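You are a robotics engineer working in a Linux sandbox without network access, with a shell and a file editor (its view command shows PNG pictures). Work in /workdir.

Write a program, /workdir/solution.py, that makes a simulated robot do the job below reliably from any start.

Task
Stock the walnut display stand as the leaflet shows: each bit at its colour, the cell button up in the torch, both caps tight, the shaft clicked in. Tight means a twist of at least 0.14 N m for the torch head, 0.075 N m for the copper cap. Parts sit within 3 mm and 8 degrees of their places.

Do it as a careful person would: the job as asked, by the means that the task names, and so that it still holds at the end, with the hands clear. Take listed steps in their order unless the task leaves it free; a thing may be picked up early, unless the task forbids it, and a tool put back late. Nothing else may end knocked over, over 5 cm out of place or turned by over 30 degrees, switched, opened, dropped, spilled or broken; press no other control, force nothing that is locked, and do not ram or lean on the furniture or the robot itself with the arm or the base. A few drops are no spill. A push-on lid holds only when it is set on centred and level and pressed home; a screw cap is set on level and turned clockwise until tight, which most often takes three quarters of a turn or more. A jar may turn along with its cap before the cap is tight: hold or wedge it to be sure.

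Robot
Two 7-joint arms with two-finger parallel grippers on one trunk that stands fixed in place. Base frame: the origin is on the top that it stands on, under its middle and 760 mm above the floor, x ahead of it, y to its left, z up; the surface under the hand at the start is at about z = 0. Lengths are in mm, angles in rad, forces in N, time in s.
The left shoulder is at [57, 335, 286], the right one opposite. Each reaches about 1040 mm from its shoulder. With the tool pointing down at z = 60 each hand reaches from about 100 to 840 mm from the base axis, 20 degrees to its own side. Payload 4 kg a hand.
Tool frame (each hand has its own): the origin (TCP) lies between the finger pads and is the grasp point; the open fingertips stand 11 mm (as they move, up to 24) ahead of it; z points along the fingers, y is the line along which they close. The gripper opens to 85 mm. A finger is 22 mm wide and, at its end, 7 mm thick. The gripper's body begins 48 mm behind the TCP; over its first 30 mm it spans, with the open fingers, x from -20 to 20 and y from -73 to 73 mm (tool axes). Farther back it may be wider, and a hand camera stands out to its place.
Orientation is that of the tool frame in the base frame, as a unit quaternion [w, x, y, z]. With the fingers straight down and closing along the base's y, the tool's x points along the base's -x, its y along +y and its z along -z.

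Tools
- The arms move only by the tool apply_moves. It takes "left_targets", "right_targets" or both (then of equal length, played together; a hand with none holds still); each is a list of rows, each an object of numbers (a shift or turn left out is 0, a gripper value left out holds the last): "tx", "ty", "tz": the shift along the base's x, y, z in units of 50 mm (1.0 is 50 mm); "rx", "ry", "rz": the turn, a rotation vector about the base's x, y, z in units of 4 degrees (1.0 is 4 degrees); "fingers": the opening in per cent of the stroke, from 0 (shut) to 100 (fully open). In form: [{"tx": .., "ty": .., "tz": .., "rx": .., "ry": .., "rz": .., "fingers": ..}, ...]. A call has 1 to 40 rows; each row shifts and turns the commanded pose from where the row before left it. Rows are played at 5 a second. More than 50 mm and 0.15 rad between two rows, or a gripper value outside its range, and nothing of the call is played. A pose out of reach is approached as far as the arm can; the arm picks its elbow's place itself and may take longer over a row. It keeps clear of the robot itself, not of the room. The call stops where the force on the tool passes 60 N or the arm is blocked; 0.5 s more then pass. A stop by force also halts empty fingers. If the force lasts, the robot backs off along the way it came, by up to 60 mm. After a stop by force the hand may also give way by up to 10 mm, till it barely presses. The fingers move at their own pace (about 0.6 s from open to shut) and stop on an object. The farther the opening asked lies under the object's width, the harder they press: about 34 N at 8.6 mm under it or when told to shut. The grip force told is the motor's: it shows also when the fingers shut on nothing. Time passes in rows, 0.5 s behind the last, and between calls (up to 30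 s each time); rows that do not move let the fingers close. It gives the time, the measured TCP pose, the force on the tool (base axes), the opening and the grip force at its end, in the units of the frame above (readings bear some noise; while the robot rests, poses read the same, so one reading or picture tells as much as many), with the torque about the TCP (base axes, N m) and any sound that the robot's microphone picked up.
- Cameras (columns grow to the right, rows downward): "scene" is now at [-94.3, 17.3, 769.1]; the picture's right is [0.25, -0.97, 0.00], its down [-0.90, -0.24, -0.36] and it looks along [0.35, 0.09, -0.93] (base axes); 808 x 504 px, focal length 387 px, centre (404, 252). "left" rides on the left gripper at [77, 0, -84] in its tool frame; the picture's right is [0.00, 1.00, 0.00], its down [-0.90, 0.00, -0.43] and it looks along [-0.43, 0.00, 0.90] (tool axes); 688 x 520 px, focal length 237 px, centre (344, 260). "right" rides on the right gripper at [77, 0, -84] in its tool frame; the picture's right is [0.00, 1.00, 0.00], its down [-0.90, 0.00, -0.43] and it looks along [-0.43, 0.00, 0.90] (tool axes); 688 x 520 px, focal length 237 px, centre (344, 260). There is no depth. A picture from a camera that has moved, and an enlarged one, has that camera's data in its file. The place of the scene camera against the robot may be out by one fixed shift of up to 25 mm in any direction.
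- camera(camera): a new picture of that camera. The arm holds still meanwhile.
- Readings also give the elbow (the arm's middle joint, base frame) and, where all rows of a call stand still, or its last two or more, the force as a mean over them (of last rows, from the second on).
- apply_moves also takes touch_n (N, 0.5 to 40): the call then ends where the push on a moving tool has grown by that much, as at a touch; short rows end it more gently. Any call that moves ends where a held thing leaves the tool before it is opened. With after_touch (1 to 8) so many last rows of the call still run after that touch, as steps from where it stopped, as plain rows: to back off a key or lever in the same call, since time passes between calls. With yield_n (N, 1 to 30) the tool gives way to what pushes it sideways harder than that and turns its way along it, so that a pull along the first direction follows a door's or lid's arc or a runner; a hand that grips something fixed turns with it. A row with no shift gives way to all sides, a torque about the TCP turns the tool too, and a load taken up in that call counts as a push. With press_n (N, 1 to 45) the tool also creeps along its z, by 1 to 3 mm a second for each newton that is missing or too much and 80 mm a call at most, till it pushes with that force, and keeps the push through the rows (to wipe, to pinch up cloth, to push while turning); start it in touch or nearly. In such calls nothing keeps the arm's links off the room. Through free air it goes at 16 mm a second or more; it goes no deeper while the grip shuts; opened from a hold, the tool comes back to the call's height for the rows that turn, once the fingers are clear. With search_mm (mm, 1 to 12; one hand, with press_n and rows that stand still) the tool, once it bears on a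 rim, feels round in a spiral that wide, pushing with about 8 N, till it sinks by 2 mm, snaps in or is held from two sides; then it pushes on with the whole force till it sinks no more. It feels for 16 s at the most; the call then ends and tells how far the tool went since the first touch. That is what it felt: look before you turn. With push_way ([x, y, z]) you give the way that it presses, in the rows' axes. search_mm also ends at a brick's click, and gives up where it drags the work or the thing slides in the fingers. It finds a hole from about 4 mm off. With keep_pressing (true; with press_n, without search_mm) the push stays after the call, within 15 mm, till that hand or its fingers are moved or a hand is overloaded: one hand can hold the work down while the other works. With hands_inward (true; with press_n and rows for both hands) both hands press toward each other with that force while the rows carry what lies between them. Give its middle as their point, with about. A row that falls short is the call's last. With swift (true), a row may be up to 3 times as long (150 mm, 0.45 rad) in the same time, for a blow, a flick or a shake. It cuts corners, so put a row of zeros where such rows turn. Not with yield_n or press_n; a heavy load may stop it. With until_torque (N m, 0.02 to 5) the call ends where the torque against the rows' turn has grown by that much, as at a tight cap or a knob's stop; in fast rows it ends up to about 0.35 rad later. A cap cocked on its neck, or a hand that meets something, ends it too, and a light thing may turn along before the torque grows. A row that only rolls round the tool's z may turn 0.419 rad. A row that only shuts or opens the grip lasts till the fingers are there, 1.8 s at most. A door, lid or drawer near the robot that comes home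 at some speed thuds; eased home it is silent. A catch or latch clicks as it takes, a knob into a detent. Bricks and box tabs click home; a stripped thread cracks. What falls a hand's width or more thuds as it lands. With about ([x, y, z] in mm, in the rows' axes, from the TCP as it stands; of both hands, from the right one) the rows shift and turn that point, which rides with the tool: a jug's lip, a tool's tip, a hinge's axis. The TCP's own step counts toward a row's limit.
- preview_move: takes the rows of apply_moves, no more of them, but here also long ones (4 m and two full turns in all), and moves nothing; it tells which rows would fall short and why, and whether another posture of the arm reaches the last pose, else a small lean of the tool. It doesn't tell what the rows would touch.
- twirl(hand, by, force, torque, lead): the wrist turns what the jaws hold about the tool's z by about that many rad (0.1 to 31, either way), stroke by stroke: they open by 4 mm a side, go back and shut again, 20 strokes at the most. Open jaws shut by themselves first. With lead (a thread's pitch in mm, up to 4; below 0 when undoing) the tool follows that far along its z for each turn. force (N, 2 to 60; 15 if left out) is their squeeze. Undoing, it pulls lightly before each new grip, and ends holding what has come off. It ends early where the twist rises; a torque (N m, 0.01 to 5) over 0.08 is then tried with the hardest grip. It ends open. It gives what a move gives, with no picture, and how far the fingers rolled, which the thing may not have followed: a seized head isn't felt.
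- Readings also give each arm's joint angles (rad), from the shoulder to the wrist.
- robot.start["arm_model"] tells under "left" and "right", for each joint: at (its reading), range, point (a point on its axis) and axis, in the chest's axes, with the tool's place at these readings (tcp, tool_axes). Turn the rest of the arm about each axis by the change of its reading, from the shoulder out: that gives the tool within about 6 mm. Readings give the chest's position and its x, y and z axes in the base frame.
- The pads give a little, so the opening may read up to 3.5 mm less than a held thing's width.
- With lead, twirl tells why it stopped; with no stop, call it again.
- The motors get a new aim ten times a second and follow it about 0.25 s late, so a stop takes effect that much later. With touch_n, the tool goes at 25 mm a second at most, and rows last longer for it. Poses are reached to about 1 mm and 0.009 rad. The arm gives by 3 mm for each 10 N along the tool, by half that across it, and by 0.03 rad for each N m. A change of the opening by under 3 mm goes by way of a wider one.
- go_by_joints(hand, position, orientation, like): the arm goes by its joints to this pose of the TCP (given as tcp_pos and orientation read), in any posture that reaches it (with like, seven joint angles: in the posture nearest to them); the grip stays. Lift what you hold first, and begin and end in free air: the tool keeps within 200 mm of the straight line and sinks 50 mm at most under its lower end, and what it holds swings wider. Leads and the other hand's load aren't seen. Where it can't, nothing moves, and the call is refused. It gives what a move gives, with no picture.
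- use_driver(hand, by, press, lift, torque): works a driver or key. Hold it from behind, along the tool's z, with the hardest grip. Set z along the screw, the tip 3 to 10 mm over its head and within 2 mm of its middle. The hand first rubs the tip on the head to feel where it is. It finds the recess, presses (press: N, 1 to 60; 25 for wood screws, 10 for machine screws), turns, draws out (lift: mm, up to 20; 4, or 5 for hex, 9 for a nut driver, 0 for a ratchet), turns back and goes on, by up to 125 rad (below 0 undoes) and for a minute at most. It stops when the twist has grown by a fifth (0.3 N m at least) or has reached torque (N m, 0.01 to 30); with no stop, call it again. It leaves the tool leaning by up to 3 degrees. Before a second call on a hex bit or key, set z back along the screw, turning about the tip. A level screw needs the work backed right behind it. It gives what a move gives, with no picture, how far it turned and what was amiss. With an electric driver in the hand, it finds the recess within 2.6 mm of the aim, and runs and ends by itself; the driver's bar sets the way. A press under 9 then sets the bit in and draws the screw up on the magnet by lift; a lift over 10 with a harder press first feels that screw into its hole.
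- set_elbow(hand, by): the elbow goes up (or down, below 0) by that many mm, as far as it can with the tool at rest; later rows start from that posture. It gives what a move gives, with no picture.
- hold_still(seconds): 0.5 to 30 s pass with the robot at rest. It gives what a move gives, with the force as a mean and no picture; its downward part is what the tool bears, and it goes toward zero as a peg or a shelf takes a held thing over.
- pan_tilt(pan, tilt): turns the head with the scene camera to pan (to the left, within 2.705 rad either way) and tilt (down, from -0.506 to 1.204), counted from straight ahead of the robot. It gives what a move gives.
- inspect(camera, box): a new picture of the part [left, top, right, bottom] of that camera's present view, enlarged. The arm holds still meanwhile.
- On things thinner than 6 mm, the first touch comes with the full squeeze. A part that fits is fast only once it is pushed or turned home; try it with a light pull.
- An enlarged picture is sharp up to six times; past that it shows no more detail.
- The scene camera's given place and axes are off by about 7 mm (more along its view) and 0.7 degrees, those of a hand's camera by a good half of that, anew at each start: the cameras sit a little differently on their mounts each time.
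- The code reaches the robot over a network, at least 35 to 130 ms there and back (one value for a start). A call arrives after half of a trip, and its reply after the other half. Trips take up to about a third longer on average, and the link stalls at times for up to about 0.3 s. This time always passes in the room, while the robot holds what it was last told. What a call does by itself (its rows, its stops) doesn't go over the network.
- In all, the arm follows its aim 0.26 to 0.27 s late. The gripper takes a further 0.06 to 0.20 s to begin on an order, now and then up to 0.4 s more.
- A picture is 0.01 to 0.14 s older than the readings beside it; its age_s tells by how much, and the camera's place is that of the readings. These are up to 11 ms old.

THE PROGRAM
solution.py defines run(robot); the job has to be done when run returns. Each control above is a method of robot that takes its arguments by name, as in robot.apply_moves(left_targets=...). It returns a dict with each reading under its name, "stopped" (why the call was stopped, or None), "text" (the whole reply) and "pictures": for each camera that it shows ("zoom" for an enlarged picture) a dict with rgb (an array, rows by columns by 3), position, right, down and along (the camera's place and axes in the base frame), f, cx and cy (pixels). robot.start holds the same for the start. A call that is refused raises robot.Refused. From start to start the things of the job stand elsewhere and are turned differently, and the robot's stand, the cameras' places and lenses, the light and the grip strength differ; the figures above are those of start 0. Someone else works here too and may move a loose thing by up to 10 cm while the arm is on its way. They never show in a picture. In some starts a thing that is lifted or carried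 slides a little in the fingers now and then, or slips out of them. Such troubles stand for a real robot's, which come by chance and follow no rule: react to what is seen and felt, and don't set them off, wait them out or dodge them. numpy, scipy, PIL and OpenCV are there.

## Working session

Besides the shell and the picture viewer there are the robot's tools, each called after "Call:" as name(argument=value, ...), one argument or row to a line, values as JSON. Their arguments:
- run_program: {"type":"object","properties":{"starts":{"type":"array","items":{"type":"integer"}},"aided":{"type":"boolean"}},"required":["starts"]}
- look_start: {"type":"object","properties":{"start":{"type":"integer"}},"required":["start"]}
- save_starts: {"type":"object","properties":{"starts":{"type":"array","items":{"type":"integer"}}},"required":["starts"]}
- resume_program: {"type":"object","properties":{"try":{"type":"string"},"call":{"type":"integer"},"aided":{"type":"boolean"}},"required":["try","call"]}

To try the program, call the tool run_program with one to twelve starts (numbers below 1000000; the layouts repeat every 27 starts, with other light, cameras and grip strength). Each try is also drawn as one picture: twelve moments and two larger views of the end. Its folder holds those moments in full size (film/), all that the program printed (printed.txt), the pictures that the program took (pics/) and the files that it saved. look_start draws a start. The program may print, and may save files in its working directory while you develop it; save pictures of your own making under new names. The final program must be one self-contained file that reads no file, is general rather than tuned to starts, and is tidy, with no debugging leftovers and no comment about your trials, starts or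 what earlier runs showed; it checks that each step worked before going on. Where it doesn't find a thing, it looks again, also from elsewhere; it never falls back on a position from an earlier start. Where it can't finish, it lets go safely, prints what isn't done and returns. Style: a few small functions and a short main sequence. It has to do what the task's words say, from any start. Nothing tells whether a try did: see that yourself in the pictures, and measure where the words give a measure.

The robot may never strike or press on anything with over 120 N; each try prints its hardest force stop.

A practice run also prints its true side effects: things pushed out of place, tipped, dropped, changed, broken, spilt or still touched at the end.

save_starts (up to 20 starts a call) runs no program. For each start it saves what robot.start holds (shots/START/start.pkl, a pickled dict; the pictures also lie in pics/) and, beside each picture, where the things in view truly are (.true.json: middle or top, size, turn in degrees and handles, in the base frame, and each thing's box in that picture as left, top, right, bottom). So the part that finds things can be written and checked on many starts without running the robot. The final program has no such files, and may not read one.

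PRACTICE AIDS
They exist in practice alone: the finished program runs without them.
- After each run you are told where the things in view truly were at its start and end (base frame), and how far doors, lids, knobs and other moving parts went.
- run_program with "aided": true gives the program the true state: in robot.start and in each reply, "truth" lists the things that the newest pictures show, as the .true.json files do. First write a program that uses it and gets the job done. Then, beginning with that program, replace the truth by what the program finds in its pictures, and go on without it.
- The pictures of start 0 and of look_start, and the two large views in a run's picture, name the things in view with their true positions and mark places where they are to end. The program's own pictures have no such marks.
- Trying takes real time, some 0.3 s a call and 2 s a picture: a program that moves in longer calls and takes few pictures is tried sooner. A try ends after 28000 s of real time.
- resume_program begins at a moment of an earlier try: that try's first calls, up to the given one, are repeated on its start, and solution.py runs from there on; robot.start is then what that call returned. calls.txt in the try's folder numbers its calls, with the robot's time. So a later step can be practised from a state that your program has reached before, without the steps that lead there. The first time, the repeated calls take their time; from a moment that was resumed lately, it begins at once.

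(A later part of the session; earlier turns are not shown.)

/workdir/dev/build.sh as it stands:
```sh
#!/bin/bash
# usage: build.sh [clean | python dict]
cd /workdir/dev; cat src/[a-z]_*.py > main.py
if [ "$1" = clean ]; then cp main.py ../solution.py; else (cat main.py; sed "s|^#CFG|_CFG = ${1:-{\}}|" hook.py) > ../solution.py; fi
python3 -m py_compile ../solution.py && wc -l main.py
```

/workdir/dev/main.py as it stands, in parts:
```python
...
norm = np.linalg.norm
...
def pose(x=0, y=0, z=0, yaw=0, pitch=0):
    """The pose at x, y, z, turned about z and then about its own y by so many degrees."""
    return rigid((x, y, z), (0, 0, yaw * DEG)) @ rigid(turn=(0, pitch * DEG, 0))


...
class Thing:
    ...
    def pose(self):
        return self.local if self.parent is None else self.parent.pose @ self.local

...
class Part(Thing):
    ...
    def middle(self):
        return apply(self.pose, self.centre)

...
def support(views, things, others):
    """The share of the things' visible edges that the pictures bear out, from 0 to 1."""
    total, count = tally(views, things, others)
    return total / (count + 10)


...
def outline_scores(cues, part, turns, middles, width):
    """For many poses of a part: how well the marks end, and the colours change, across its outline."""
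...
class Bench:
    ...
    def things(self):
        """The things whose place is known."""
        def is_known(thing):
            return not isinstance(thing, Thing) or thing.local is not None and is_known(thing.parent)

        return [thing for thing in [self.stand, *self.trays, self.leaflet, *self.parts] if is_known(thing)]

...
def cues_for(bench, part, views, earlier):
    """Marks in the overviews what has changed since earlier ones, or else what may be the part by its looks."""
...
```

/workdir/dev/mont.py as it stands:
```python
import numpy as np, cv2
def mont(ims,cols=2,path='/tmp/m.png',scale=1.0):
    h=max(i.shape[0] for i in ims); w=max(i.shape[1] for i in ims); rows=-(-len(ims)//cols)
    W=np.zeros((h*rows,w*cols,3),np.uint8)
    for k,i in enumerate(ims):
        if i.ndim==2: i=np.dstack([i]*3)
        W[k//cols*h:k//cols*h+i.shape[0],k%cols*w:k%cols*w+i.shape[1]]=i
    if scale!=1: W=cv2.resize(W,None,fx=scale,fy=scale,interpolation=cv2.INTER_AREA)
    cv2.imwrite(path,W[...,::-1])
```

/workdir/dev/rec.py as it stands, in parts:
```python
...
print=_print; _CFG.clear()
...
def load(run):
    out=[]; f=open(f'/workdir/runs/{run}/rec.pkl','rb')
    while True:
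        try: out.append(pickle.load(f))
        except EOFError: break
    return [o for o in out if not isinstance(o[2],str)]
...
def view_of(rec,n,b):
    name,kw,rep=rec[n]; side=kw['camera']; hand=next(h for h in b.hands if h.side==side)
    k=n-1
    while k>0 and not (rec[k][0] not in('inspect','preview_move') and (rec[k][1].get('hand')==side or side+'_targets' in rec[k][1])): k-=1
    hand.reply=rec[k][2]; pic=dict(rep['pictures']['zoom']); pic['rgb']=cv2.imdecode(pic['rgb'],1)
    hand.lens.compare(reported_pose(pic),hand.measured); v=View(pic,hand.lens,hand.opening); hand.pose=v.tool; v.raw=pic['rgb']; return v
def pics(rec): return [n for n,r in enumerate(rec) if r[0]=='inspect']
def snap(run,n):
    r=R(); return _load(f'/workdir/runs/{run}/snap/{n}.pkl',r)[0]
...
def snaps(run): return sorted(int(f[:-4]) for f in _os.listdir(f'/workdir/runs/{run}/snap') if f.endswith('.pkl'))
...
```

```bash
cd /workdir/dev; ./build.sh "{}"; cat > t58.py <<'E'
# true / false finds: support now and in the first views
from rec import *
import re,glob
for run in sys.argv[1:]:
    rec=load(run); log=open(f'/workdir/runs/{run}/log.txt').read().split('\n'); sn=snaps(run); cache={}; seen=set()
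    for l in log:
        m=re.match(r'\[ *(\d+) .*examine ([a-z ]+) ([\d.]+) sup ([\d.]+) views (\d) \(([-\d.]+),([-\d.]+),([-\d.]+) (?:z>([-\d]+) t([\d.]+) r([-\d]+)|y([-\d.]+) t([\d.]+))\)(?: TRUE off \[(.*?)\])?',l)
        if not m or int(m[1])<60: continue
        n=max(s for s in sn if s<int(m[1])); xyz=[float(m[k]) for k in (6,7,8)]
        key=(m[2],round(xyz[0]/30),round(xyz[1]/30))
        if key in seen: continue
        seen.add(key)
        if n not in cache:
            b=snap(run,n); cache={n:(b,[view_of(rec,k,b) for k in [k for k in pics(rec) if k>n][:6]])}
        b,views=cache[n]; p=next(q for q in b.parts if q.name==m[2]); p.parent=p.local=None; o=b.things()
        cues=cues_for(b,p,views,b.first_views)
        p.local=pose(*xyz,float(m[9]),float(m[10]))@pose(yaw=float(m[11])) if m[9] else pose(*xyz,float(m[12]),0 if float(m[13])<90 else 180)
        off=norm(np.array(m[14].split(),float)) if m[14] else -1
        print('T' if 0<=off<12 else 'F' if off>0 else '?',run[-3:],m[1],m[2][-8:],m[3],'sup',m[4],'nov %.2f now %.2f then %.2f d %d'%(outline_scores(cues,p,p.pose[None,:3,:3],p.middle[None],1.2)[0],support(views,[p],o),support(b.first_views,[p],o),-1 if p.last is None else norm((p.middle-p.last)[:2])),flush=True)
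E
(python3 t58.py 033_start{190,191,193,194,196,197} > /tmp/a.txt 2>&1 & python3 t58.py 033_start{198,201,202,203,204,207} > /tmp/b.txt 2>&1; wait); cat /tmp/a.txt /tmp/b.txt | sort -k1,1 -s | awk '{printf "%s%s", $0, (NR%2? " | ":"\n")}' | sed 's/ 0\./ ./g'
```

```text
2128 main.py
? 191 221 rch head .49 sup .56 nov .42 now .46 then .07 d 85 | ? 191 260 rch head .49 sup .52 nov .47 now .38 then .06 d 24
? 196 160 pper cap .61 sup .65 nov .57 now .41 then .15 d 2 | ? 197 271 on shaft .46 sup .47 nov .44 now .29 then .09 d 10
? 197 271 on shaft .53 sup .59 nov .48 now .33 then .07 d 10 | ? 197 271 on shaft .28 sup .19 nov .37 now .19 then .21 d 336
? 204 239 on shaft .49 sup .54 nov .44 now .29 then .01 d 13 | ? 204 269 on shaft .43 sup .42 nov .42 now .29 then .01 d 51
? 204 308 on shaft .39 sup .42 nov .29 now .25 then .09 d 34 | ? 204 308 on shaft .46 sup .49 nov .44 now .29 then .19 d 545
? 204 319 on shaft .28 sup .29 nov .26 now .28 then .27 d 444 | ? 204 319 on shaft .28 sup .28 nov .15 now .14 then .15 d 559
? 204 408 on shaft .26 sup .30 nov .26 now .12 then .04 d 36 | ? 204 416 on shaft .38 sup .44 nov .22 now .18 then .11 d 29
F 190 155  capsule .34 sup .29 nov .39 now .08 then .11 d 58 | F 193 162  capsule .33 sup .32 nov .36 now .25 then .08 d 178
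F 193 486 pry bar .41 sup .26 nov .50 now .19 then .05 d 207 | F 194 62 r handle .41 sup .35 nov .32 now .34 then .00 d -1
F 194 62  capsule .29 sup .20 nov .21 now .13 then .00 d -1 | F 194 62  capsule .38 sup .28 nov .01 now .00 then .00 d -1
F 196 699 bit rail .35 sup .32 nov .37 now .20 then .04 d 222 | F 196 699 bit rail .30 sup .30 nov .29 now .09 then .18 d 363
F 196 713 bit rail .36 sup .35 nov .13 now .20 then .21 d 355 | F 196 713 bit rail .35 sup .40 nov .11 now .25 then .34 d 544
F 196 713 bit rail .40 sup .43 nov .17 now .27 then .31 d 583 | F 197 426 llow bit .38 sup .29 nov .48 now .22 then .23 d 319
F 197 467 llow bit .16 sup .31 nov .01 now .26 then .18 d 131 | F 197 467 llow bit .35 sup .27 nov .44 now .23 then .23 d 333
F 197 520 llow bit .32 sup .43 nov .20 now .21 then .18 d 158 | F 197 681 llow bit .29 sup .35 nov .22 now .12 then .16 d 176
F 198 448 llow bit .32 sup .21 nov .43 now .29 then .26 d 96 | F 198 448 llow bit .29 sup .28 nov .17 now .10 then .09 d 198
F 198 463 llow bit .48 sup .37 nov .28 now .22 then .17 d 870 | F 198 463 llow bit .35 sup .24 nov .04 now .25 then .06 d 474
F 201 62 r handle .37 sup .29 nov .30 now .25 then .00 d -1 | F 201 62  capsule .36 sup .31 nov .25 now .23 then .00 d -1
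F 201 62  capsule .33 sup .34 nov .12 now .18 then .00 d -1 | F 201 429 ange bit .33 sup .35 nov .33 now .20 then .22 d 286
F 201 478 ange bit .10 sup .21 nov .00 now .23 then .13 d 129 | F 201 596 hite bit .38 sup .36 nov .39 now .15 then .19 d 781
F 201 596 hite bit .28 sup .30 nov .25 now .27 then .23 d 298 | F 201 739 hite bit .33 sup .34 nov .30 now .13 then .14 d 597
F 201 739 hite bit .28 sup .33 nov .23 now .21 then .19 d 625 | F 201 739 hite bit .30 sup .40 nov .20 now .20 then .27 d 482
F 201 751 hite bit .30 sup .36 nov .10 now .17 then .16 d 500 | F 201 751 hite bit .22 sup .25 nov .25 now .18 then .15 d 583
F 201 787 hite bit .26 sup .32 nov .20 now .13 then .14 d 140 | F 202 477 hite bit .35 sup .39 nov .30 now .15 then .18 d 575
F 202 477 hite bit .43 sup .51 nov .34 now .26 then .23 d 426 | F 202 477 hite bit .43 sup .51 nov .37 now .39 then .36 d 601
F 202 487 hite bit .44 sup .38 nov .24 now .33 then .30 d 581 | F 202 487 hite bit .40 sup .47 nov .21 now .29 then .28 d 452
F 202 487 hite bit .39 sup .46 nov .19 now .23 then .23 d 453 | F 202 526 hite bit .36 sup .37 nov .33 now .24 then .24 d 581
F 202 526 hite bit .33 sup .35 nov .32 now .19 then .19 d 591 | F 203 348 pry bar .43 sup .39 nov .47 now .27 then .14 d 162
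F 203 348 pry bar .30 sup .35 nov .25 now .22 then .23 d 480 | F 203 348 pry bar .32 sup .35 nov .29 now .32 then .32 d 387
F 203 378 pry bar .34 sup .29 nov .39 now .21 then .19 d 209 | F 203 452 pry bar .46 sup .57 nov .37 now .47 then .15 d 133
F 203 578 llow bit .37 sup .37 nov .37 now .19 then .24 d 238 | F 203 578 llow bit .31 sup .34 nov .28 now .17 then .19 d 834
F 207 451 llow bit .35 sup .36 nov .33 now .22 then .22 d 866 | F 207 451 llow bit .33 sup .43 nov .23 now .21 then .25 d 740
F 207 451 llow bit .36 sup .39 nov .32 now .25 then .29 d 720 | F 207 466 llow bit .49 sup .38 nov .23 now .27 then .36 d 870
F 207 466 llow bit .34 sup .19 nov .04 now .19 then .10 d 469 | T 190 155  capsule .47 sup .48 nov .46 now .23 then .16 d 2
T 190 191  capsule .51 sup .61 nov .41 now .35 then .04 d 32 | T 190 230  capsule .51 sup .51 nov .51 now .36 then .04 d 52
T 190 284 cell .58 sup .67 nov .49 now .46 then .06 d 43 | T 190 517 llow bit .46 sup .45 nov .48 now .34 then .01 d 41
T 191 92 h barrel .53 sup .43 nov .61 now .31 then .08 d 52 | T 191 512 compass .51 sup .49 nov .54 now .43 then .04 d 37
T 193 124  capsule .46 sup .51 nov .40 now .20 then .02 d 52 | T 193 162  capsule .39 sup .34 nov .43 now .15 then .03 d 142
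T 193 243 cell .51 sup .55 nov .48 now .34 then .08 d 78 | T 193 280 cell .47 sup .54 nov .36 now .29 then .11 d 36
T 193 486 pry bar .56 sup .61 nov .51 now .43 then .06 d 104 | T 194 62 h barrel .62 sup .56 nov .69 now .35 then .00 d -1
T 194 62 r handle .64 sup .56 nov .69 now .36 then .00 d -1 | T 194 62  capsule .57 sup .53 nov .71 now .48 then .00 d -1
T 194 62 cell .74 sup .67 nov .70 now .68 then .00 d -1 | T 194 95 h barrel .57 sup .57 nov .54 now .45 then .06 d 34
T 194 165  capsule .55 sup .61 nov .49 now .35 then .03 d 60 | T 194 457 reen bit .50 sup .53 nov .46 now .37 then .01 d 23
T 196 309 pen .58 sup .57 nov .16 now .07 then .08 d 0 | T 196 347 pry bar .60 sup .62 nov .56 now .48 then .06 d 64
T 196 381 pry bar .51 sup .45 nov .56 now .28 then .07 d 21 | T 196 441 pry bar .46 sup .41 nov .52 now .28 then .10 d 2
T 196 477 pry bar .44 sup .37 nov .51 now .25 then .07 d 21 | T 196 503 pry bar .50 sup .43 nov .57 now .28 then .08 d 1
T 197 142 cell .53 sup .51 nov .54 now .40 then .04 d 17 | T 197 426 llow bit .50 sup .57 nov .44 now .40 then .05 d 37
T 197 575 llow bit .56 sup .62 nov .50 now .41 then .07 d 16 | T 198 88 h barrel .55 sup .57 nov .51 now .39 then .05 d 30
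T 198 123 h barrel .48 sup .50 nov .45 now .48 then .05 d 11 | T 198 209 cell .53 sup .55 nov .53 now .34 then .04 d 145
T 198 448 llow bit .39 sup .49 nov .30 now .36 then .25 d 0 | T 201 62 h barrel .57 sup .55 nov .77 now .47 then .00 d -1
T 201 62 r handle .63 sup .62 nov .50 now .60 then .00 d -1 | T 201 62  capsule .55 sup .51 nov .90 now .51 then .00 d -1
T 201 62 cell .68 sup .66 nov .75 now .59 then .00 d -1 | T 201 429 ange bit .36 sup .46 nov .23 now .33 then .29 d 1
T 201 596 hite bit .49 sup .53 nov .43 now .37 then .11 d 24 | T 202 127  capsule .56 sup .51 nov .61 now .34 then .08 d 56
T 202 328 bit rail .56 sup .57 nov .56 now .48 then .08 d 44 | T 203 122  capsule .50 sup .54 nov .45 now .33 then .22 d 0
T 203 286 pen .55 sup .55 nov .55 now .18 then .06 d 16 | T 203 410 pry bar .52 sup .63 nov .40 now .46 then .08 d 129
T 203 578 llow bit .41 sup .51 nov .30 now .22 then .21 d 2 | T 204 597 pry bar .49 sup .35 nov .64 now .38 then .10 d 80
T 207 120  capsule .57 sup .64 nov .52 now .36 then .06 d 21 | T 207 313 pen .54 sup .61 nov .47 now .20 then .04 d 10
T 207 466 llow bit .45 sup .45 nov .31 now .27 then .19 d 2 | 
```

```bash
cd /workdir; ls; ls dev | head -100; wc -l dev/src/*; diff -r dev/src dev/bak/src031 && echo same; cat dev/build.sh
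```

```text
__pycache__
dev
pics
runs
shots
solution.py
start0
a.py
ba0.py
ba1.py
bak
base0.py
build.sh
cal0.pkl
cal0.py
cands.pkl
cock.sh
ed.py
fitmodel.py
hook.py
lg
lh
main.py
mont.py
rec.py
src
st.py
t1.py
t10.py
t11.py
t12.py
t13.py
t14.py
t15.py
t16.py
t17.py
t18.py
t1b.py
t2.py
t20.py
t21.py
t22.py
t23.py
t24.py
t25.py
t26.py
t27.py
t28.py
t29.py
t3.py
t30.py
t31.py
t32.py
t33.py
t34.py
t35.py
t36.py
t37.py
t4.py
t40.py
t41.py
t42.py
t43.py
t44.py
t45.py
t46.py
t47.py
t48.py
t49.py
t5.py
t50.py
t51.py
t52.py
t53.py
t54.py
t55.py
t56.py
t57.py
t58.py
t6.py
t7.py
t8.py
t9.py
tools.py
truth.pkl
x_cap.py
x_cock.py
x_peck.py
x_prev.py
x_reach.py
x_shove.py
x_tray.py
   441 dev/src/a_model.py
   625 dev/src/b_vision.py
   201 dev/src/c_motion.py
   247 dev/src/d_plan.py
   614 dev/src/e_job.py
  2128 total
same
#!/bin/bash
# usage: build.sh [clean | python dict]
cd /workdir/dev; cat src/[a-z]_*.py > main.py
if [ "$1" = clean ]; then cp main.py ../solution.py; else (cat main.py; sed "s|^#CFG|_CFG = ${1:-{\}}|" hook.py) > ../solution.py; fi
python3 -m py_compile ../solution.py && wc -l main.py
```

```bash
cd /workdir; cp dev/bak/solution031.py solution.py; cat dev/src/d_plan.py
```

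```text
# ---------------------------------------------------------------- choosing a grasp

LEANS = 0, 15, -15, 28, -28, 42, -42, 56    # of the tool, for a part that stays the same way up
TIPPING_LEANS = 25, 35, 45, 55, 65          # for one that is turned a quarter over on its way
WIDEST = 78                                 # that the fingers can take


@dataclass
class Goal:
    """Where a part is to rest: on what (None for the table) and in which pose on it."""
    parent: Thing
    local: np.ndarray
    depth: float = 0    # how far it is put in
    drop: float = 0     # how much farther it slides in when let go
    cost: float = 0

    @property
    def pose(self):
        """The part's pose when it is let go."""
        return raised(self.local if self.parent is None else self.parent.pose @ self.local, self.drop)


@dataclass
class Grip:
    tool: np.ndarray    # the tool's pose on the part
    span: float         # the part's width between the pads
    up: np.ndarray      # the part's own direction that is up when it is put down
    cost: float


@dataclass
class Plan:
    hand: Hand
    grip: Grip
    goal: Goal
    cost: float


def grip_frames(part):
    """Frames on a part whose z is up as it rests, and along whose y the fingers can close."""
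    up = part.pose[2, :3]
    if abs(up[2]) > 0.75:
        return [pose(pitch=0 if up[2] > 0 else 180) @ pose(yaw=360 * k / part.faces) for k in range(part.faces)]
    step = {2: 90, 6: 30, 24: 0.1}[part.faces]
    side = pose(yaw=step * round(np.arctan2(up[1], up[0]) / DEG / step), pitch=90)
    return [side @ pose(yaw=yaw) for yaw in (0, 90, 180, 270)]


def tip_level(corners, reach):
    """Where along an axis the fingertips end: by reach past the part's middle, or just short of its end."""
    low, middle = corners.min(), (corners.min() + corners.max()) / 2
    return max(low + 0.4 + 0.15 * (middle - low), middle - reach)


def keeping_holds(part, frame, corners):
    """Holds that keep a part the same way up: x and z of the fingertips' middle, lean and cost."""
    touching = corners[corners[:, 1] > corners[:, 1].max() - 0.2]
    holds, offsets, top, middle = part.holds, part.offsets, touching[:, 2].max(), 0
    if part.upset(frame[:3, 2]):
        middle, aside = (corners[:, 0].min() + corners[:, 0].max()) / 2, max(np.ptp(corners[:, 0]) / 4, 7)
        offsets = [by for by in aside * np.array([0, 0.5, -0.5, 1, -1])
                   if touching[:, 0].min() - 8 < middle + by < touching[:, 0].max() + 8]
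        holds = [tip_level(corners[:, 2], 9), top - 7]
    for lean, (rank, hold), offset in itertools.product(LEANS, enumerate(holds), offsets):
        sine, cost = np.sin(lean * DEG), 0.7 * rank + abs(offset) / 30
        if hold < top:
            yield middle + offset - sine * min((top - hold) / 3, 10), hold + 11 * abs(sine), lean, cost
        if hold < top - 17 and abs(lean) > 40:  # a shallower hold for tight places
            yield middle + offset, hold + 11 * abs(sine), lean, cost + 1.5


def tipping_holds(part, frame, corners, side):
    """The same for holds that tip a part over till the frame's x, or its opposite, is up."""
    along = side * corners[:, 0]
    touching = along[corners[:, 1] > corners[:, 1].max() - 0.2]
    for lean in TIPPING_LEANS:
        sine, cosine = np.sin(lean * DEG), np.cos(lean * DEG)
        low = tip_level(corners[:, 2], 22 * sine)
        bite = (corners[:, 2].min() + corners[:, 2].max()) / 2 - low
        holds = [*part.holds, part.depth + 1.5] if side * frame[2, 0] > 0.9 else []
        for hold in [*holds, tip_level(along, 22 * cosine)]:
            covered = hold + 22 * cosine + bite * np.array([-cosine / sine, sine / cosine])
            overlap = min(covered[1], touching.max()) - max(covered[0], touching.min())
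            if overlap > -0.5:
                yield side * (hold + 11 * cosine), low + 11 * sine, side * lean, 8 / (overlap + 2)


def grips(part):
    """The ways to hold a part as it rests, the best first."""
    found = []
    for frame in grip_frames(part):
        corners = apply(inv(frame), part.corners)
        span, y = np.ptp(corners[:, 1]), (corners[:, 1].min() + corners[:, 1].max()) / 2
        kinds = [(frame[:3, 2], keeping_holds(part, frame, corners))]
        if part.upset(frame[:3, 2]):
            kinds += [(side * frame[:3, 0], tipping_holds(part, frame, corners, side)) for side in (1, -1)]
        for up, holds in kinds if span < WIDEST else ():
            for x, z, lean, cost in holds:
                tool = frame @ pose(x, y, z, pitch=lean) @ DOWN @ pose(z=-fingertip(span))
                leans = np.arccos(np.clip(-np.array([part.pose[2, :3], up]) @ tool[:3, 2], -1, 1)) / DEG
                found.append(Grip(tool, span, up, cost + np.mean((leans / 15) ** 1.5) + span / 20))
    return sorted(found, key=lambda grip: grip.cost)


def strain(hand, tool):
    """0 if the arm takes a pose with ease, more as it gets awkward, and infinite if it cannot."""
    free = min(slack(hand.sign, tool), slack(hand.sign, raised(tool, 90)) + 0.05)
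    wrist = apply(tool, [0, 0, -WRIST])
    if free < 0.04 or norm((wrist - SHOULDER * [1, -hand.sign, 1])[:2]) < 150:
        return np.inf
    return 30 * max(0.45 - free, 0) ** 2 + max(-hand.sign * tool[1, 3] - 30, 0) / 60


class Planner:
    """Weighs the ways to move one part while all else stays where it is."""

    def __init__(self, bench, part):
        self.bench, self.part, self.obstacles, self.costs = bench, part, bench.obstacles(but=part), {}

    def cost_at(self, hand, tool, span):
        key = hand.side, round(span), np.round(tool * [30, 30, 30, 1.5]).astype(int).tobytes()
        if key not in self.costs:
            cost = strain(hand, tool)
            self.costs[key] = cost if cost == np.inf else cost + self.obstacles.crowding(tool, span + GAP)
        return self.costs[key] + self.bench.bad_luck(hand, tool)

    def blindness(self, tool, goal):
        """0 if the hand's camera looks well down on a goal, more as its view gets grazing or is blocked."""
        eye, mouth = (tool @ LENS)[:3, 3], goal.pose[:3, 3] + [0, 0, goal.depth]
        sightline = np.linspace(mouth, eye, 40)[4:]
        blocks = near_by(self.obstacles.blocks, sightline, 3)
        is_blocked = any(np.hypot(*distances(sightline, block)).min() < 3 for block in blocks)
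        return 20 * max(0.5 - unit(eye - mouth)[2], 0) + 2.5 * is_blocked

    def best(self, goals):
        """The easiest way to take the part to one of the goals; None if there is none."""
        best, least, goals = None, np.inf, sorted(goals, key=lambda goal: goal.cost)
        ends = np.reshape([goal.pose for goal in goals], (-1, 4, 4))
        for grip, hand in itertools.product(grips(self.part), self.bench.hands):
            pick, cost = self.part.pose @ grip.tool, grip.cost + hand.parked
            fitting = np.abs(ends[:, 2, 2] - grip.up[2]) < 0.1
            if not fitting.any() or cost + goals[0].cost >= least or self.cost_at(hand, pick, grip.span) == np.inf:
                continue
            wrist = posture(hand.sign, pick)[6]
            cost += self.cost_at(hand, pick, grip.span) + 0.2 * abs(wrist - hand.reading("joint angles")[6])
            for goal, end in zip(itertools.compress(goals, fitting), ends[fitting] @ grip.tool):
                rolled = 1 - goal.pose[2, :3] @ grip.up
                total = cost + goal.cost + 12 * (rolled > 0.01) + 10 * rolled
                if total < least:
                    total += self.cost_at(hand, end, grip.span)
                if total < least:
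                    total += 0.2 * abs(wrist - posture(hand.sign, end)[6]) + self.blindness(end, goal)
                if total < least:
                    best, least = Plan(hand, grip, goal, total), total
        return best

    def seats(self):
        """The seat in each way round; failing that, the part may be let go once it is a third in."""
        part = self.part
        ways = [(part.depth, part.drop, 0)] + [(part.depth / 3, part.drop + part.depth * 2 / 3, 8)] * (part.depth > 5)
        return [Goal(part.holder, pose(*part.seat) @ pose(yaw=360 * k / part.turns), *way)
                for way in ways for k in range(part.turns)]

    def rests(self):
        """Poses in which the part could be set down on bare table, or back in its nest."""
        part, room = self.part, self.obstacles.room()
        frames = [frame for frame in grip_frames(part)[:4] if np.ptp(part.corners @ frame[:3, 1]) < WIDEST]
        ups = [frame[:3, axis] * side for frame in frames[:1 if abs(part.pose[2, 2]) > 0.75 else 2]
               for axis, side in ((2, 1), (0, 1), (0, -1))]
        for up, spot in itertools.product(np.unique(np.round(ups, 5) + 0, axis=0), list(free_spots(room, part))):
            turn = rigid(turn=Rotation.align_vectors([[0, 0, 1]], [up])[0].as_rotvec()) @ rigid(-part.centre)
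            corners = apply(turn, part.corners)
            lowest, height = corners[:, 2].min(), np.ptp(corners[:, 2])
            slender = height / min(cv2.minAreaRect(corners[corners[:, 2] < lowest + height / 2, :2].astype("f"))[1])
            for yaw in range(0, 360, 30) if slender < 8.3 and part.upset(up) <= part.upset(part.pose[2]) else ():
                where = pose(*spot, yaw) @ raised(turn, -lowest)
                if map_value(room, apply(where, [*part.corners, part.centre])).min() > 9:
                    yield Goal(None, where, cost=slender ** 2 / 8)
        yield Goal(part.tray, pose(*part.nest), 19 - apply(pose(*part.nest), part.corners)[:, 2].min())

    def detours(self):
        """The rests in each way round, with the cost of going on from them to the seat."""
        part, origin, goals, seats = self.part, (self.part.parent, self.part.local), [], self.seats()
        for rest in list(self.rests()):
            part.parent, part.local = rest.parent, rest.local
            onward = self.best(seats)
            cost = rest.cost + 4 + (onward.cost if onward else 40 + 20 * part.upset(part.pose[2]))
            goals += [Goal(rest.parent, rest.local @ pose(yaw=yaw), rest.depth, cost=cost)
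                      for yaw in range(0, 360, 360 // min(part.faces, part.turns))]
        part.parent, part.local = origin
        return goals

    def shove(self):
        """A hand, and the first and last pose of its shut fingers as they push the part toward more room."""
        corners, room, ways = apply(self.part.pose, self.part.corners), self.obstacles.room(), []
        hull = cv2.convexHull(corners[:, :2].astype(np.float32))[:, 0]
        outline = dotted(sides_of([level(hull, 0)]), 2)[0]
        for heading, length in itertools.product(range(0, 360, 10), (25, 50, 90, 140, 200)):
            way = pose(*self.part.middle[:2], corners[:, 2].min() + 1.5, heading)
            track = apply(way, np.outer(np.linspace(0, length, 20), [1, 0, 0]))
            if map_value(room, track).min() > 0 and 70 < track[-1, 0] < 520:
                along, aside, _ = apply(inv(way), outline).T
                gained = min(map_value(room, outline + length * way[:3, 0]).min(), 40)
                ways.append((length / 15 - gained, way @ pose(along[np.abs(aside) < 12].min()), length))
        for _, way, length in sorted(ways, key=lambda way: way[0])[:60]:
            options = []
            for hand, yaw, lean in itertools.product(self.bench.hands, range(0, 360, 90), (0, 25, -25)):
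                tools = [way @ pose(x, 0, abs(lean) / 5, yaw, lean) @ DOWN @ pose(z=-fingertip(0))
                         for x in np.linspace(-18, length - 10, 4)]
                options.append((sum(self.cost_at(hand, tool, -GAP) for tool in tools), hand, tools[0], tools[-1]))
            cost, *best = min(options, key=lambda option: option[0])
            if cost < 60:
                return best
        return self.bench.lose(self.part, "is where no hand can get at it")


def free_spots(room, part, count=6):
    """Bare places on the table, those at a handy distance from the robot first."""
    merit = np.minimum(room, 60) - np.abs(GROUND[..., 0] - 320) / 8 - norm(GROUND - part.middle, axis=2) / 30
    merit[(room < 25) | (np.abs(GROUND[..., 0] - 330) > 180) | (np.abs(GROUND[..., 1]) > 470)] = -np.inf
    while count and merit.max() > -np.inf:
        spot, count = GROUND[np.unravel_index(merit.argmax(), merit.shape)], count - 1
        merit[norm(GROUND - spot, axis=2) < 90] = -np.inf
        yield spot


def plan_move(bench, part):
    """The easiest move toward the seat whose two ends the robot says that it can reach, if there is one."""
    planner = Planner(bench, part)
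    goals, detours = planner.seats(), None
    for _ in range(15):
        plan = planner.best(goals)
        if detours is None and (plan is None or plan.cost > 22):
            detours = planner.detours()
            goals += detours
            plan = planner.best(goals)
        if plan is None:
            break
        make_room(bench, plan.hand)
        ends = (end @ plan.grip.tool for end in (part.pose, plan.goal.pose))
        beyond = next((tool for tool in ends if not plan.hand.can_reach(tool, plan.grip.span + GAP)), None)
        if beyond is None:
            return plan
        bench.failures.append((plan.hand, beyond, 100))
    return None
```

```bash
cd /workdir; sed -n 1,330p dev/src/e_job.py
```

```text
# ---------------------------------------------------------------- what is where

TOURS = [[(340, 190), (450, 400), (210, 330)],      # x and sideways distance of the hands for overviews
         [(330, 480), (480, 250), (230, 110)]]
SURE = 0.3                                          # support that counts as seeing a thing


class Bench:
    """All that is known about the hands and the things on the table."""

    def __init__(self, robot):
        self.hands = [Hand(robot, "right"), Hand(robot, "left")]
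        self.stand, *self.trays = make_boards()
        self.leaflet = make_leaflet()
        self.parts = make_parts(self.stand, *self.trays)
        self.clutter = None                         # while the table is yet to be looked over
        self.first_views, self.first_solids = [], []
        self.failures, self.done = [], []
        for part in self.parts[4:]:
            part.parent, part.local = part.tray, pose(*part.nest)

    def things(self):
        """The things whose place is known."""
        def is_known(thing):
            return not isinstance(thing, Thing) or thing.local is not None and is_known(thing.parent)

        return [thing for thing in [self.stand, *self.trays, self.leaflet, *self.parts] if is_known(thing)]

    def riders(self, board):
        return [part for part in self.parts if part.parent is board and part.local is not None]

    def obstacles(self, but=None):
        resting = [thing for thing in self.things() if thing is not but and not isinstance(thing.parent, Hand)]
        return Obstacles(solids_of(resting), np.full(GROUND.shape[:2], 125) if self.clutter is None else self.clutter)

    def lose(self, thing, news="is not where it was"):
        if isinstance(thing, Part) and thing in self.things():
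            thing.last = thing.middle
        thing.parent = thing.local = self.clutter = None
        raise Mishap(f"the {thing.name} {news}")

    def screen(self):
        """The leaflet's solids, which hide what is behind them."""
        return [] if self.leaflet.local is None else solids_of([self.leaflet])

    def bad_luck(self, hand, tool):
        """The cost of poses like those in or over which the hand has failed before."""
        return sum(cost for other, failed, cost in self.failures if other is hand
                   and norm((tool - failed)[:2, 3]) < 25 and norm((tool - failed)[:3, :3]) < 0.55)


def park(bench, hand):
    if not hand.parked:
        travel(bench, hand, hand.parking)
        hand.parked = True


def make_room(bench, hand):
    """Parks the other hand."""
    park(bench, next(other for other in bench.hands if other is not hand))


def tour(bench, stations):
    """Takes both hands from station to station high over the table; gives each hand as it arrives."""
    for x, y in stations:
        for hand in sorted(bench.hands, key=lambda hand: hand.sign * hand.measured[1, 3]):
            target = pose(x, y * hand.sign, 390) @ DOWN
            if hand.is_contorted():
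                hand.move(raised(hand.aim, max(390 - hand.aim[2, 3], 0)))
                hand.by_joints(target)
            travel(bench, hand, target, 85)
        yield from bench.hands


def overviews(bench, stations):
    return [hand.picture((145, 0, 543, 301)) for hand in tour(bench, stations)]


def enlargements(bench, stations, points):
    """For each point, enlarged pictures of it from those stations that have it in plain view."""
    views = [[] for _ in points]
    for hand in tour(bench, stations) if points else ():
        taken, eye = [], hand.pose @ hand.lens.pose
        for point, own in zip(points, views):
            x, y, z = apply(inv(eye), point)
            sightline = np.linspace(point, eye[:3, 3], 50)
            is_clear = np.all(floor_under(sightline, bench.screen() + TRUNK) < sightline[:, 2])
            if is_clear and abs(x) < z and -z < y < 0.25 * z and len(own) < 5:
                view = next((view for view in taken if view.shows(point, 160)), None) or hand.look(point, 110)
                taken.append(view)
                own.append(view)
    return views


def close_views(bench, hand):
    """Pictures of the stand from three places, with the wrist turned three ways."""
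    x, y = bench.stand.pose[:2, 3]
    make_room(bench, hand)
    views = []
    for wrist, aside in ((2.1, -40), (0, 0), (-2.1, 40), (-1, 0), (1, 40)):
        tools = [pose(max(x, 215), y + aside * hand.sign, 175, yaw) @ pose(30) @ DOWN for yaw in range(0, 360, 10)]
        tool = min(tools, key=lambda tool: abs(posture(hand.sign, tool)[6] - wrist))
        if len(views) < 3 and hand.can_reach(tool):
            travel(bench, hand, tool)
            views.append(hand.picture((165, 40, 523, 311)))
    return views


def calibrate(bench, views):
    """Learns how each camera sits on its hand from pictures of the stand; tells whether that worked."""
    stand = bench.stand
    if not any(find_board([view], stand, lift=10) > 1.3 * SURE for view in views):
        return False
    rough, matches = raised(stand.pose, -stand.pose[2, 3]), []
    yaws = np.arctan2(rough[1, 0], rough[0, 0]) / DEG + np.arange(-6, 7, 3)
    for view in views + [view for hand in bench.hands for view in close_views(bench, hand)]:
        if find_board([view], stand, yaws=yaws, lift=10) > SURE and norm((stand.pose - rough)[:2, 3]) < 30:
            matches.append(Match(view, stand, [], 3))
    stand.local = rough
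    views = [match.view for match in matches]
    if len(views) < 6:
        return False
    unknowns = [(stand, rigid(rough[:3, 3]), (20, 20, 0, 0, 0, 5))]
    unknowns += [(hand.lens, LENS, (5, 5, 5, 0.5, 0.5, 0.5)) for hand in bench.hands]
    adjust([(view, stand) for view in views], unknowns, [], (15, 3, 2, 1.5, 1), matches)
    if min(support([view], [stand], []) for view in views) > 0.8 * SURE:
        return True
    for hand in bench.hands:
        hand.lens.local = LENS
    return False


def find_boards(bench, views):
    """Confirms or finds the stand, the trays and the leaflet; those not seen become unknown."""
    taken = []
    for board in [bench.stand, *bench.trays, bench.leaflet]:
        riders = bench.riders(board)
        yaws = range(-110, -69, 2) if board is bench.leaflet else range(0, 360, 3)
        score = 0 if board.local is None else slide(views, board, riders, (4, 2), 5, riders) + 0.08
        if score < 1.3 * SURE:
            score, board.local = max((score, board.local), (find_board(views, board, riders, taken, yaws), board.local),
                                     key=lambda fit: fit[0])
        if score < 0.75 * SURE:
            board.local = None
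        else:
            taken.append(board)
    for hand in bench.hands if bench.leaflet in taken else ():
        sheet = [apply(bench.leaflet.pose, bench.leaflet.holes[0])]
        paper = np.vstack([view.rgb[view.mask(sheet, -5)] for view in views if view.lens is hand.lens])
        if len(paper) > 2000:
            white = np.percentile(paper, 60, axis=0)
            hand.lens.gains = white.mean() / white


def cues_for(bench, part, views, earlier):
    """Marks in the overviews what has changed since earlier ones, or else what may be the part by its looks."""
    parts = [thing for thing in bench.things() if isinstance(thing, Part)]
    ignored, cues = solids_of(parts) + bench.screen(), []
    holes = [apply(board.pose, hole) for board in bench.things() if board not in parts for hole in board.holes]
    stand = solids_of({bench.stand} & set(bench.things()))
    for view, before in itertools.zip_longest(views, earlier):
        if before:
            small = [hole for hole in holes if np.ptp(hole, axis=0).max() < 36]
            cues.append(cue(view, novelty(view, before, bench.first_solids), ignored + small))
        elif part.colour:
            cues.append(cue(view, without_long_patches(view, likeness(view, part.colour), part), ignored + stand))
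        else:
            cues.append(cue(view, without_long_patches(view, novelty(view), part), ignored + holes))
    return cues


def settle(bench, part):
    """Notes what a part that was found stands in, or that it lies flat if it all but does."""
    for parent, place in part.places(bench.things()):
        off = inv(parent.pose @ place) @ part.pose
        is_there = norm((apply(off, part.centre) - part.centre) / [3, 3, 6]) < 1 and off[2, 2] > 0.98
        if is_there and (part.turns > 1 or part.faces == 24 or off[0, 0] > 0.99):
            part.parent, part.local = parent, place
            return
    up = grip_frames(part)[0][:3, 2]
    if up @ part.pose[2, :3] > np.cos(4 * DEG):
        middle = rigid(part.middle)
        flat = middle @ rigid(turn=np.cross(part.pose[:3, :3] @ up, [0, 0, 1])) @ inv(middle) @ part.pose
        lowest = apply(flat, part.corners)[:, 2].min()
        floor = min((0, 19, 32), key=lambda z: abs(z - lowest))
        if abs(floor - lowest) < 3.2:
            part.local = raised(flat, floor - lowest)


def leads_for(bench, part, views, cues):
    """The places that deserve a closer look for a part."""
    others = bench.things()
    spots = sightings(cues, part, others)
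    for parent, place in part.places(others) if bench.first_views else ():
        part.parent, part.local = parent, place
        if support(views, [part], others) > 0.7 * SURE:
            spots = [part.middle] + [spot for spot in spots if norm(spot - part.middle) > 25]
    part.parent = part.local = None
    return spots


def search(bench, parts, views, earlier, stations, least):
    """Looks closely at the places where the overviews suggest each part; the clearest finds come first."""
    leads, finds, others = [], [], bench.things()
    for part in parts:
        cues = cues_for(bench, part, views, earlier)
        if not bench.first_views and part.tray in others:
            part.parent, part.local = part.tray, pose(*part.nest)
            if outline_scores(cues, part, part.pose[None, :3, :3], part.middle[None], 1.5)[0] > 0.32:
                continue
            part.parent = part.local = None
        leads += [(part, cues, spot) for spot in leads_for(bench, part, views, cues)]
    for (part, cues, spot), close in zip(leads, enlargements(bench, stations, [spot for *_, spot in leads])):
        if len(close) > 1:
            finds.append((examine(cues, close, part, spot, others) * nearness(part, spot), part, part.pose))
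            part.local = None
    for score, part, where in sorted(finds, key=lambda find: -find[0]):
        gaps = [norm(other.middle - apply(where, part.centre)) for other in parts if other.local is not None]
        if score > least and part.local is None and min(gaps, default=99) > 18:
            part.put(None, where)
            settle(bench, part)


def survey(bench, wanted, views=None):
    """Looks over the table, from further stations too, till the boards and the parts wanted are found."""
    bench.clutter = None
    views, stations = views or overviews(bench, TOURS[0]), TOURS[0]
    for attempt in range(0 if bench.first_views else 1, 3):
        if attempt == 2:
            views, stations = views + overviews(bench, TOURS[1]), TOURS[0] + TOURS[1]
        find_boards(bench, views)
        search(bench, [part for part in wanted if part.local is None], views,
               bench.first_views * (attempt != 1), stations[::-1], (0.4, 0.46, 0.36)[attempt])
        missing = [thing.name for thing in [bench.stand, *bench.trays, bench.leaflet, *wanted] if thing.local is None]
        if not missing:
            break
        print("Not seen so far:", ", ".join(missing))
    bench.clutter = map_clutter(views, bench.things(), bench.screen())


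def get_bearings(bench):
    """Calibrates the cameras and finds everything, keeping the first pictures to compare later ones with."""
    for _ in range(3):
        views = overviews(bench, TOURS[0])
        if calibrate(bench, views):
            survey(bench, bench.parts[:4], views)
            bench.first_views = views
            bench.first_solids = solids_of(thing for thing in bench.things() if isinstance(thing, Part))
            return
    raise Mishap("the stand cannot be made out")


def sight(bench, view, thing, least=SURE):
    """Refines the place of a thing from a close picture; tells whether it is there."""
    before, others = thing.local, bench.things()
    if isinstance(thing, Part):
        score = refit([view], thing, others, 2 if thing.parent else 7)
    else:
        score = slide([view], thing, others, (4, 2, 1), 4, bench.riders(thing) if thing in bench.trays else ())
    if score < SURE:
        thing.local = before
    return score >= least


def look_down(bench, point):
    """A close picture of a point from above."""
    def cost(tool):
        return (strain(hand, tool) + obstacles.crowding(tool, 85) + norm(tool[:3, 3] - point) / 10
                + abs(posture(hand.sign, tool)[6] - hand.reading("joint angles")[6]))

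    hand, obstacles = bench.hands[int(point[1] > 0)], bench.obstacles()
    make_room(bench, hand)
    travel(bench, hand, min((pose(point[0] + ahead, point[1], z, yaw) @ DOWN for ahead in (0, 100)
                             for z in (170, 240, 310) for yaw in range(0, 360, 30)), key=cost), 85)
    return hand.look(point, 100)


def reconsider(bench, view, part):
    """Checks in a close picture which way up and round a part is."""
    before = part.parent, part.local
    part.put(None, part.pose)
    if refit_loose(view, part, bench.things()) > 1.3 * SURE:
        settle(bench, part)
    else:
        part.parent, part.local = before


def match_bits(bench, rail):
    """Gives each bit the hole in the rail whose dot has its colour."""
    view = look_down(bench, rail.middle)
    check_place(bench, view, rail)
    reconsider(bench, view, rail)
    if rail.parent is not rail.holder:
        raise Mishap("the bit rail is the wrong way round")
    dots = np.array([dot_colour(view, rail, x) for x, _ in RAIL_HOLES])
    bits = [part for part in bench.parts if part.holder is rail]
    view = look_down(bench, apply(rail.tray.pose, (0, -3, 30)))
    if not sight(bench, view, rail.tray):
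        bench.lose(rail.tray)
    bands = [side_colour(view, bit) for bit in bits]
    seen = [support([view], [bit], bench.things()) for bit in bits]
    misfit = np.abs(np.subtract.outer(dots, bands)) - np.outer(1 - np.abs(dots), seen)
    places = [(bit.nest, bit.parent, bit.local) for bit in bits]
    for bit, dot, k in zip(bits, dots, linear_sum_assignment(misfit)[1]):
        bit.nest, bit.parent, bit.local = places[k]
        bit.colour = (np.angle(dot) / DEG, 20, 0.2) if abs(dot) > 0.5 else None


# ---------------------------------------------------------------- the steps

def hover_over(tool, opening):
    """A pose above a grasp from which the camera sees the part and the fingers are clear of it."""
    lowest = apply(tool, hand_points(round(opening)))[:, 2].min()
    return raised(tool, max(70, 100 - lowest))


def check_place(bench, view, part):
    """Refines the place of a part, or of what it rides on, from a close picture."""
    if part.parent and not sight(bench, view, part.parent):
        bench.lose(part.parent)
    parent, local, score = part.parent, part.local, support([view], [part], bench.things())
    if parent is None or score < 1.3 * SURE:
        found = refit([view], part, bench.things(), 7) if parent else refit_loose(view, part, bench.things())
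        if parent and (found < score + 0.08 or local[2, 3] < 10):   # what stands in a hole cannot shift
            part.local, found = local, max(score, found - 0.08)
        if found < 0.9 * SURE:
            bench.lose(part)
    if part.name == "compass" and part.pose[2, 2] > 0.9:
        part.local = part.local @ pose(yaw=needle_turn(view, part))
```

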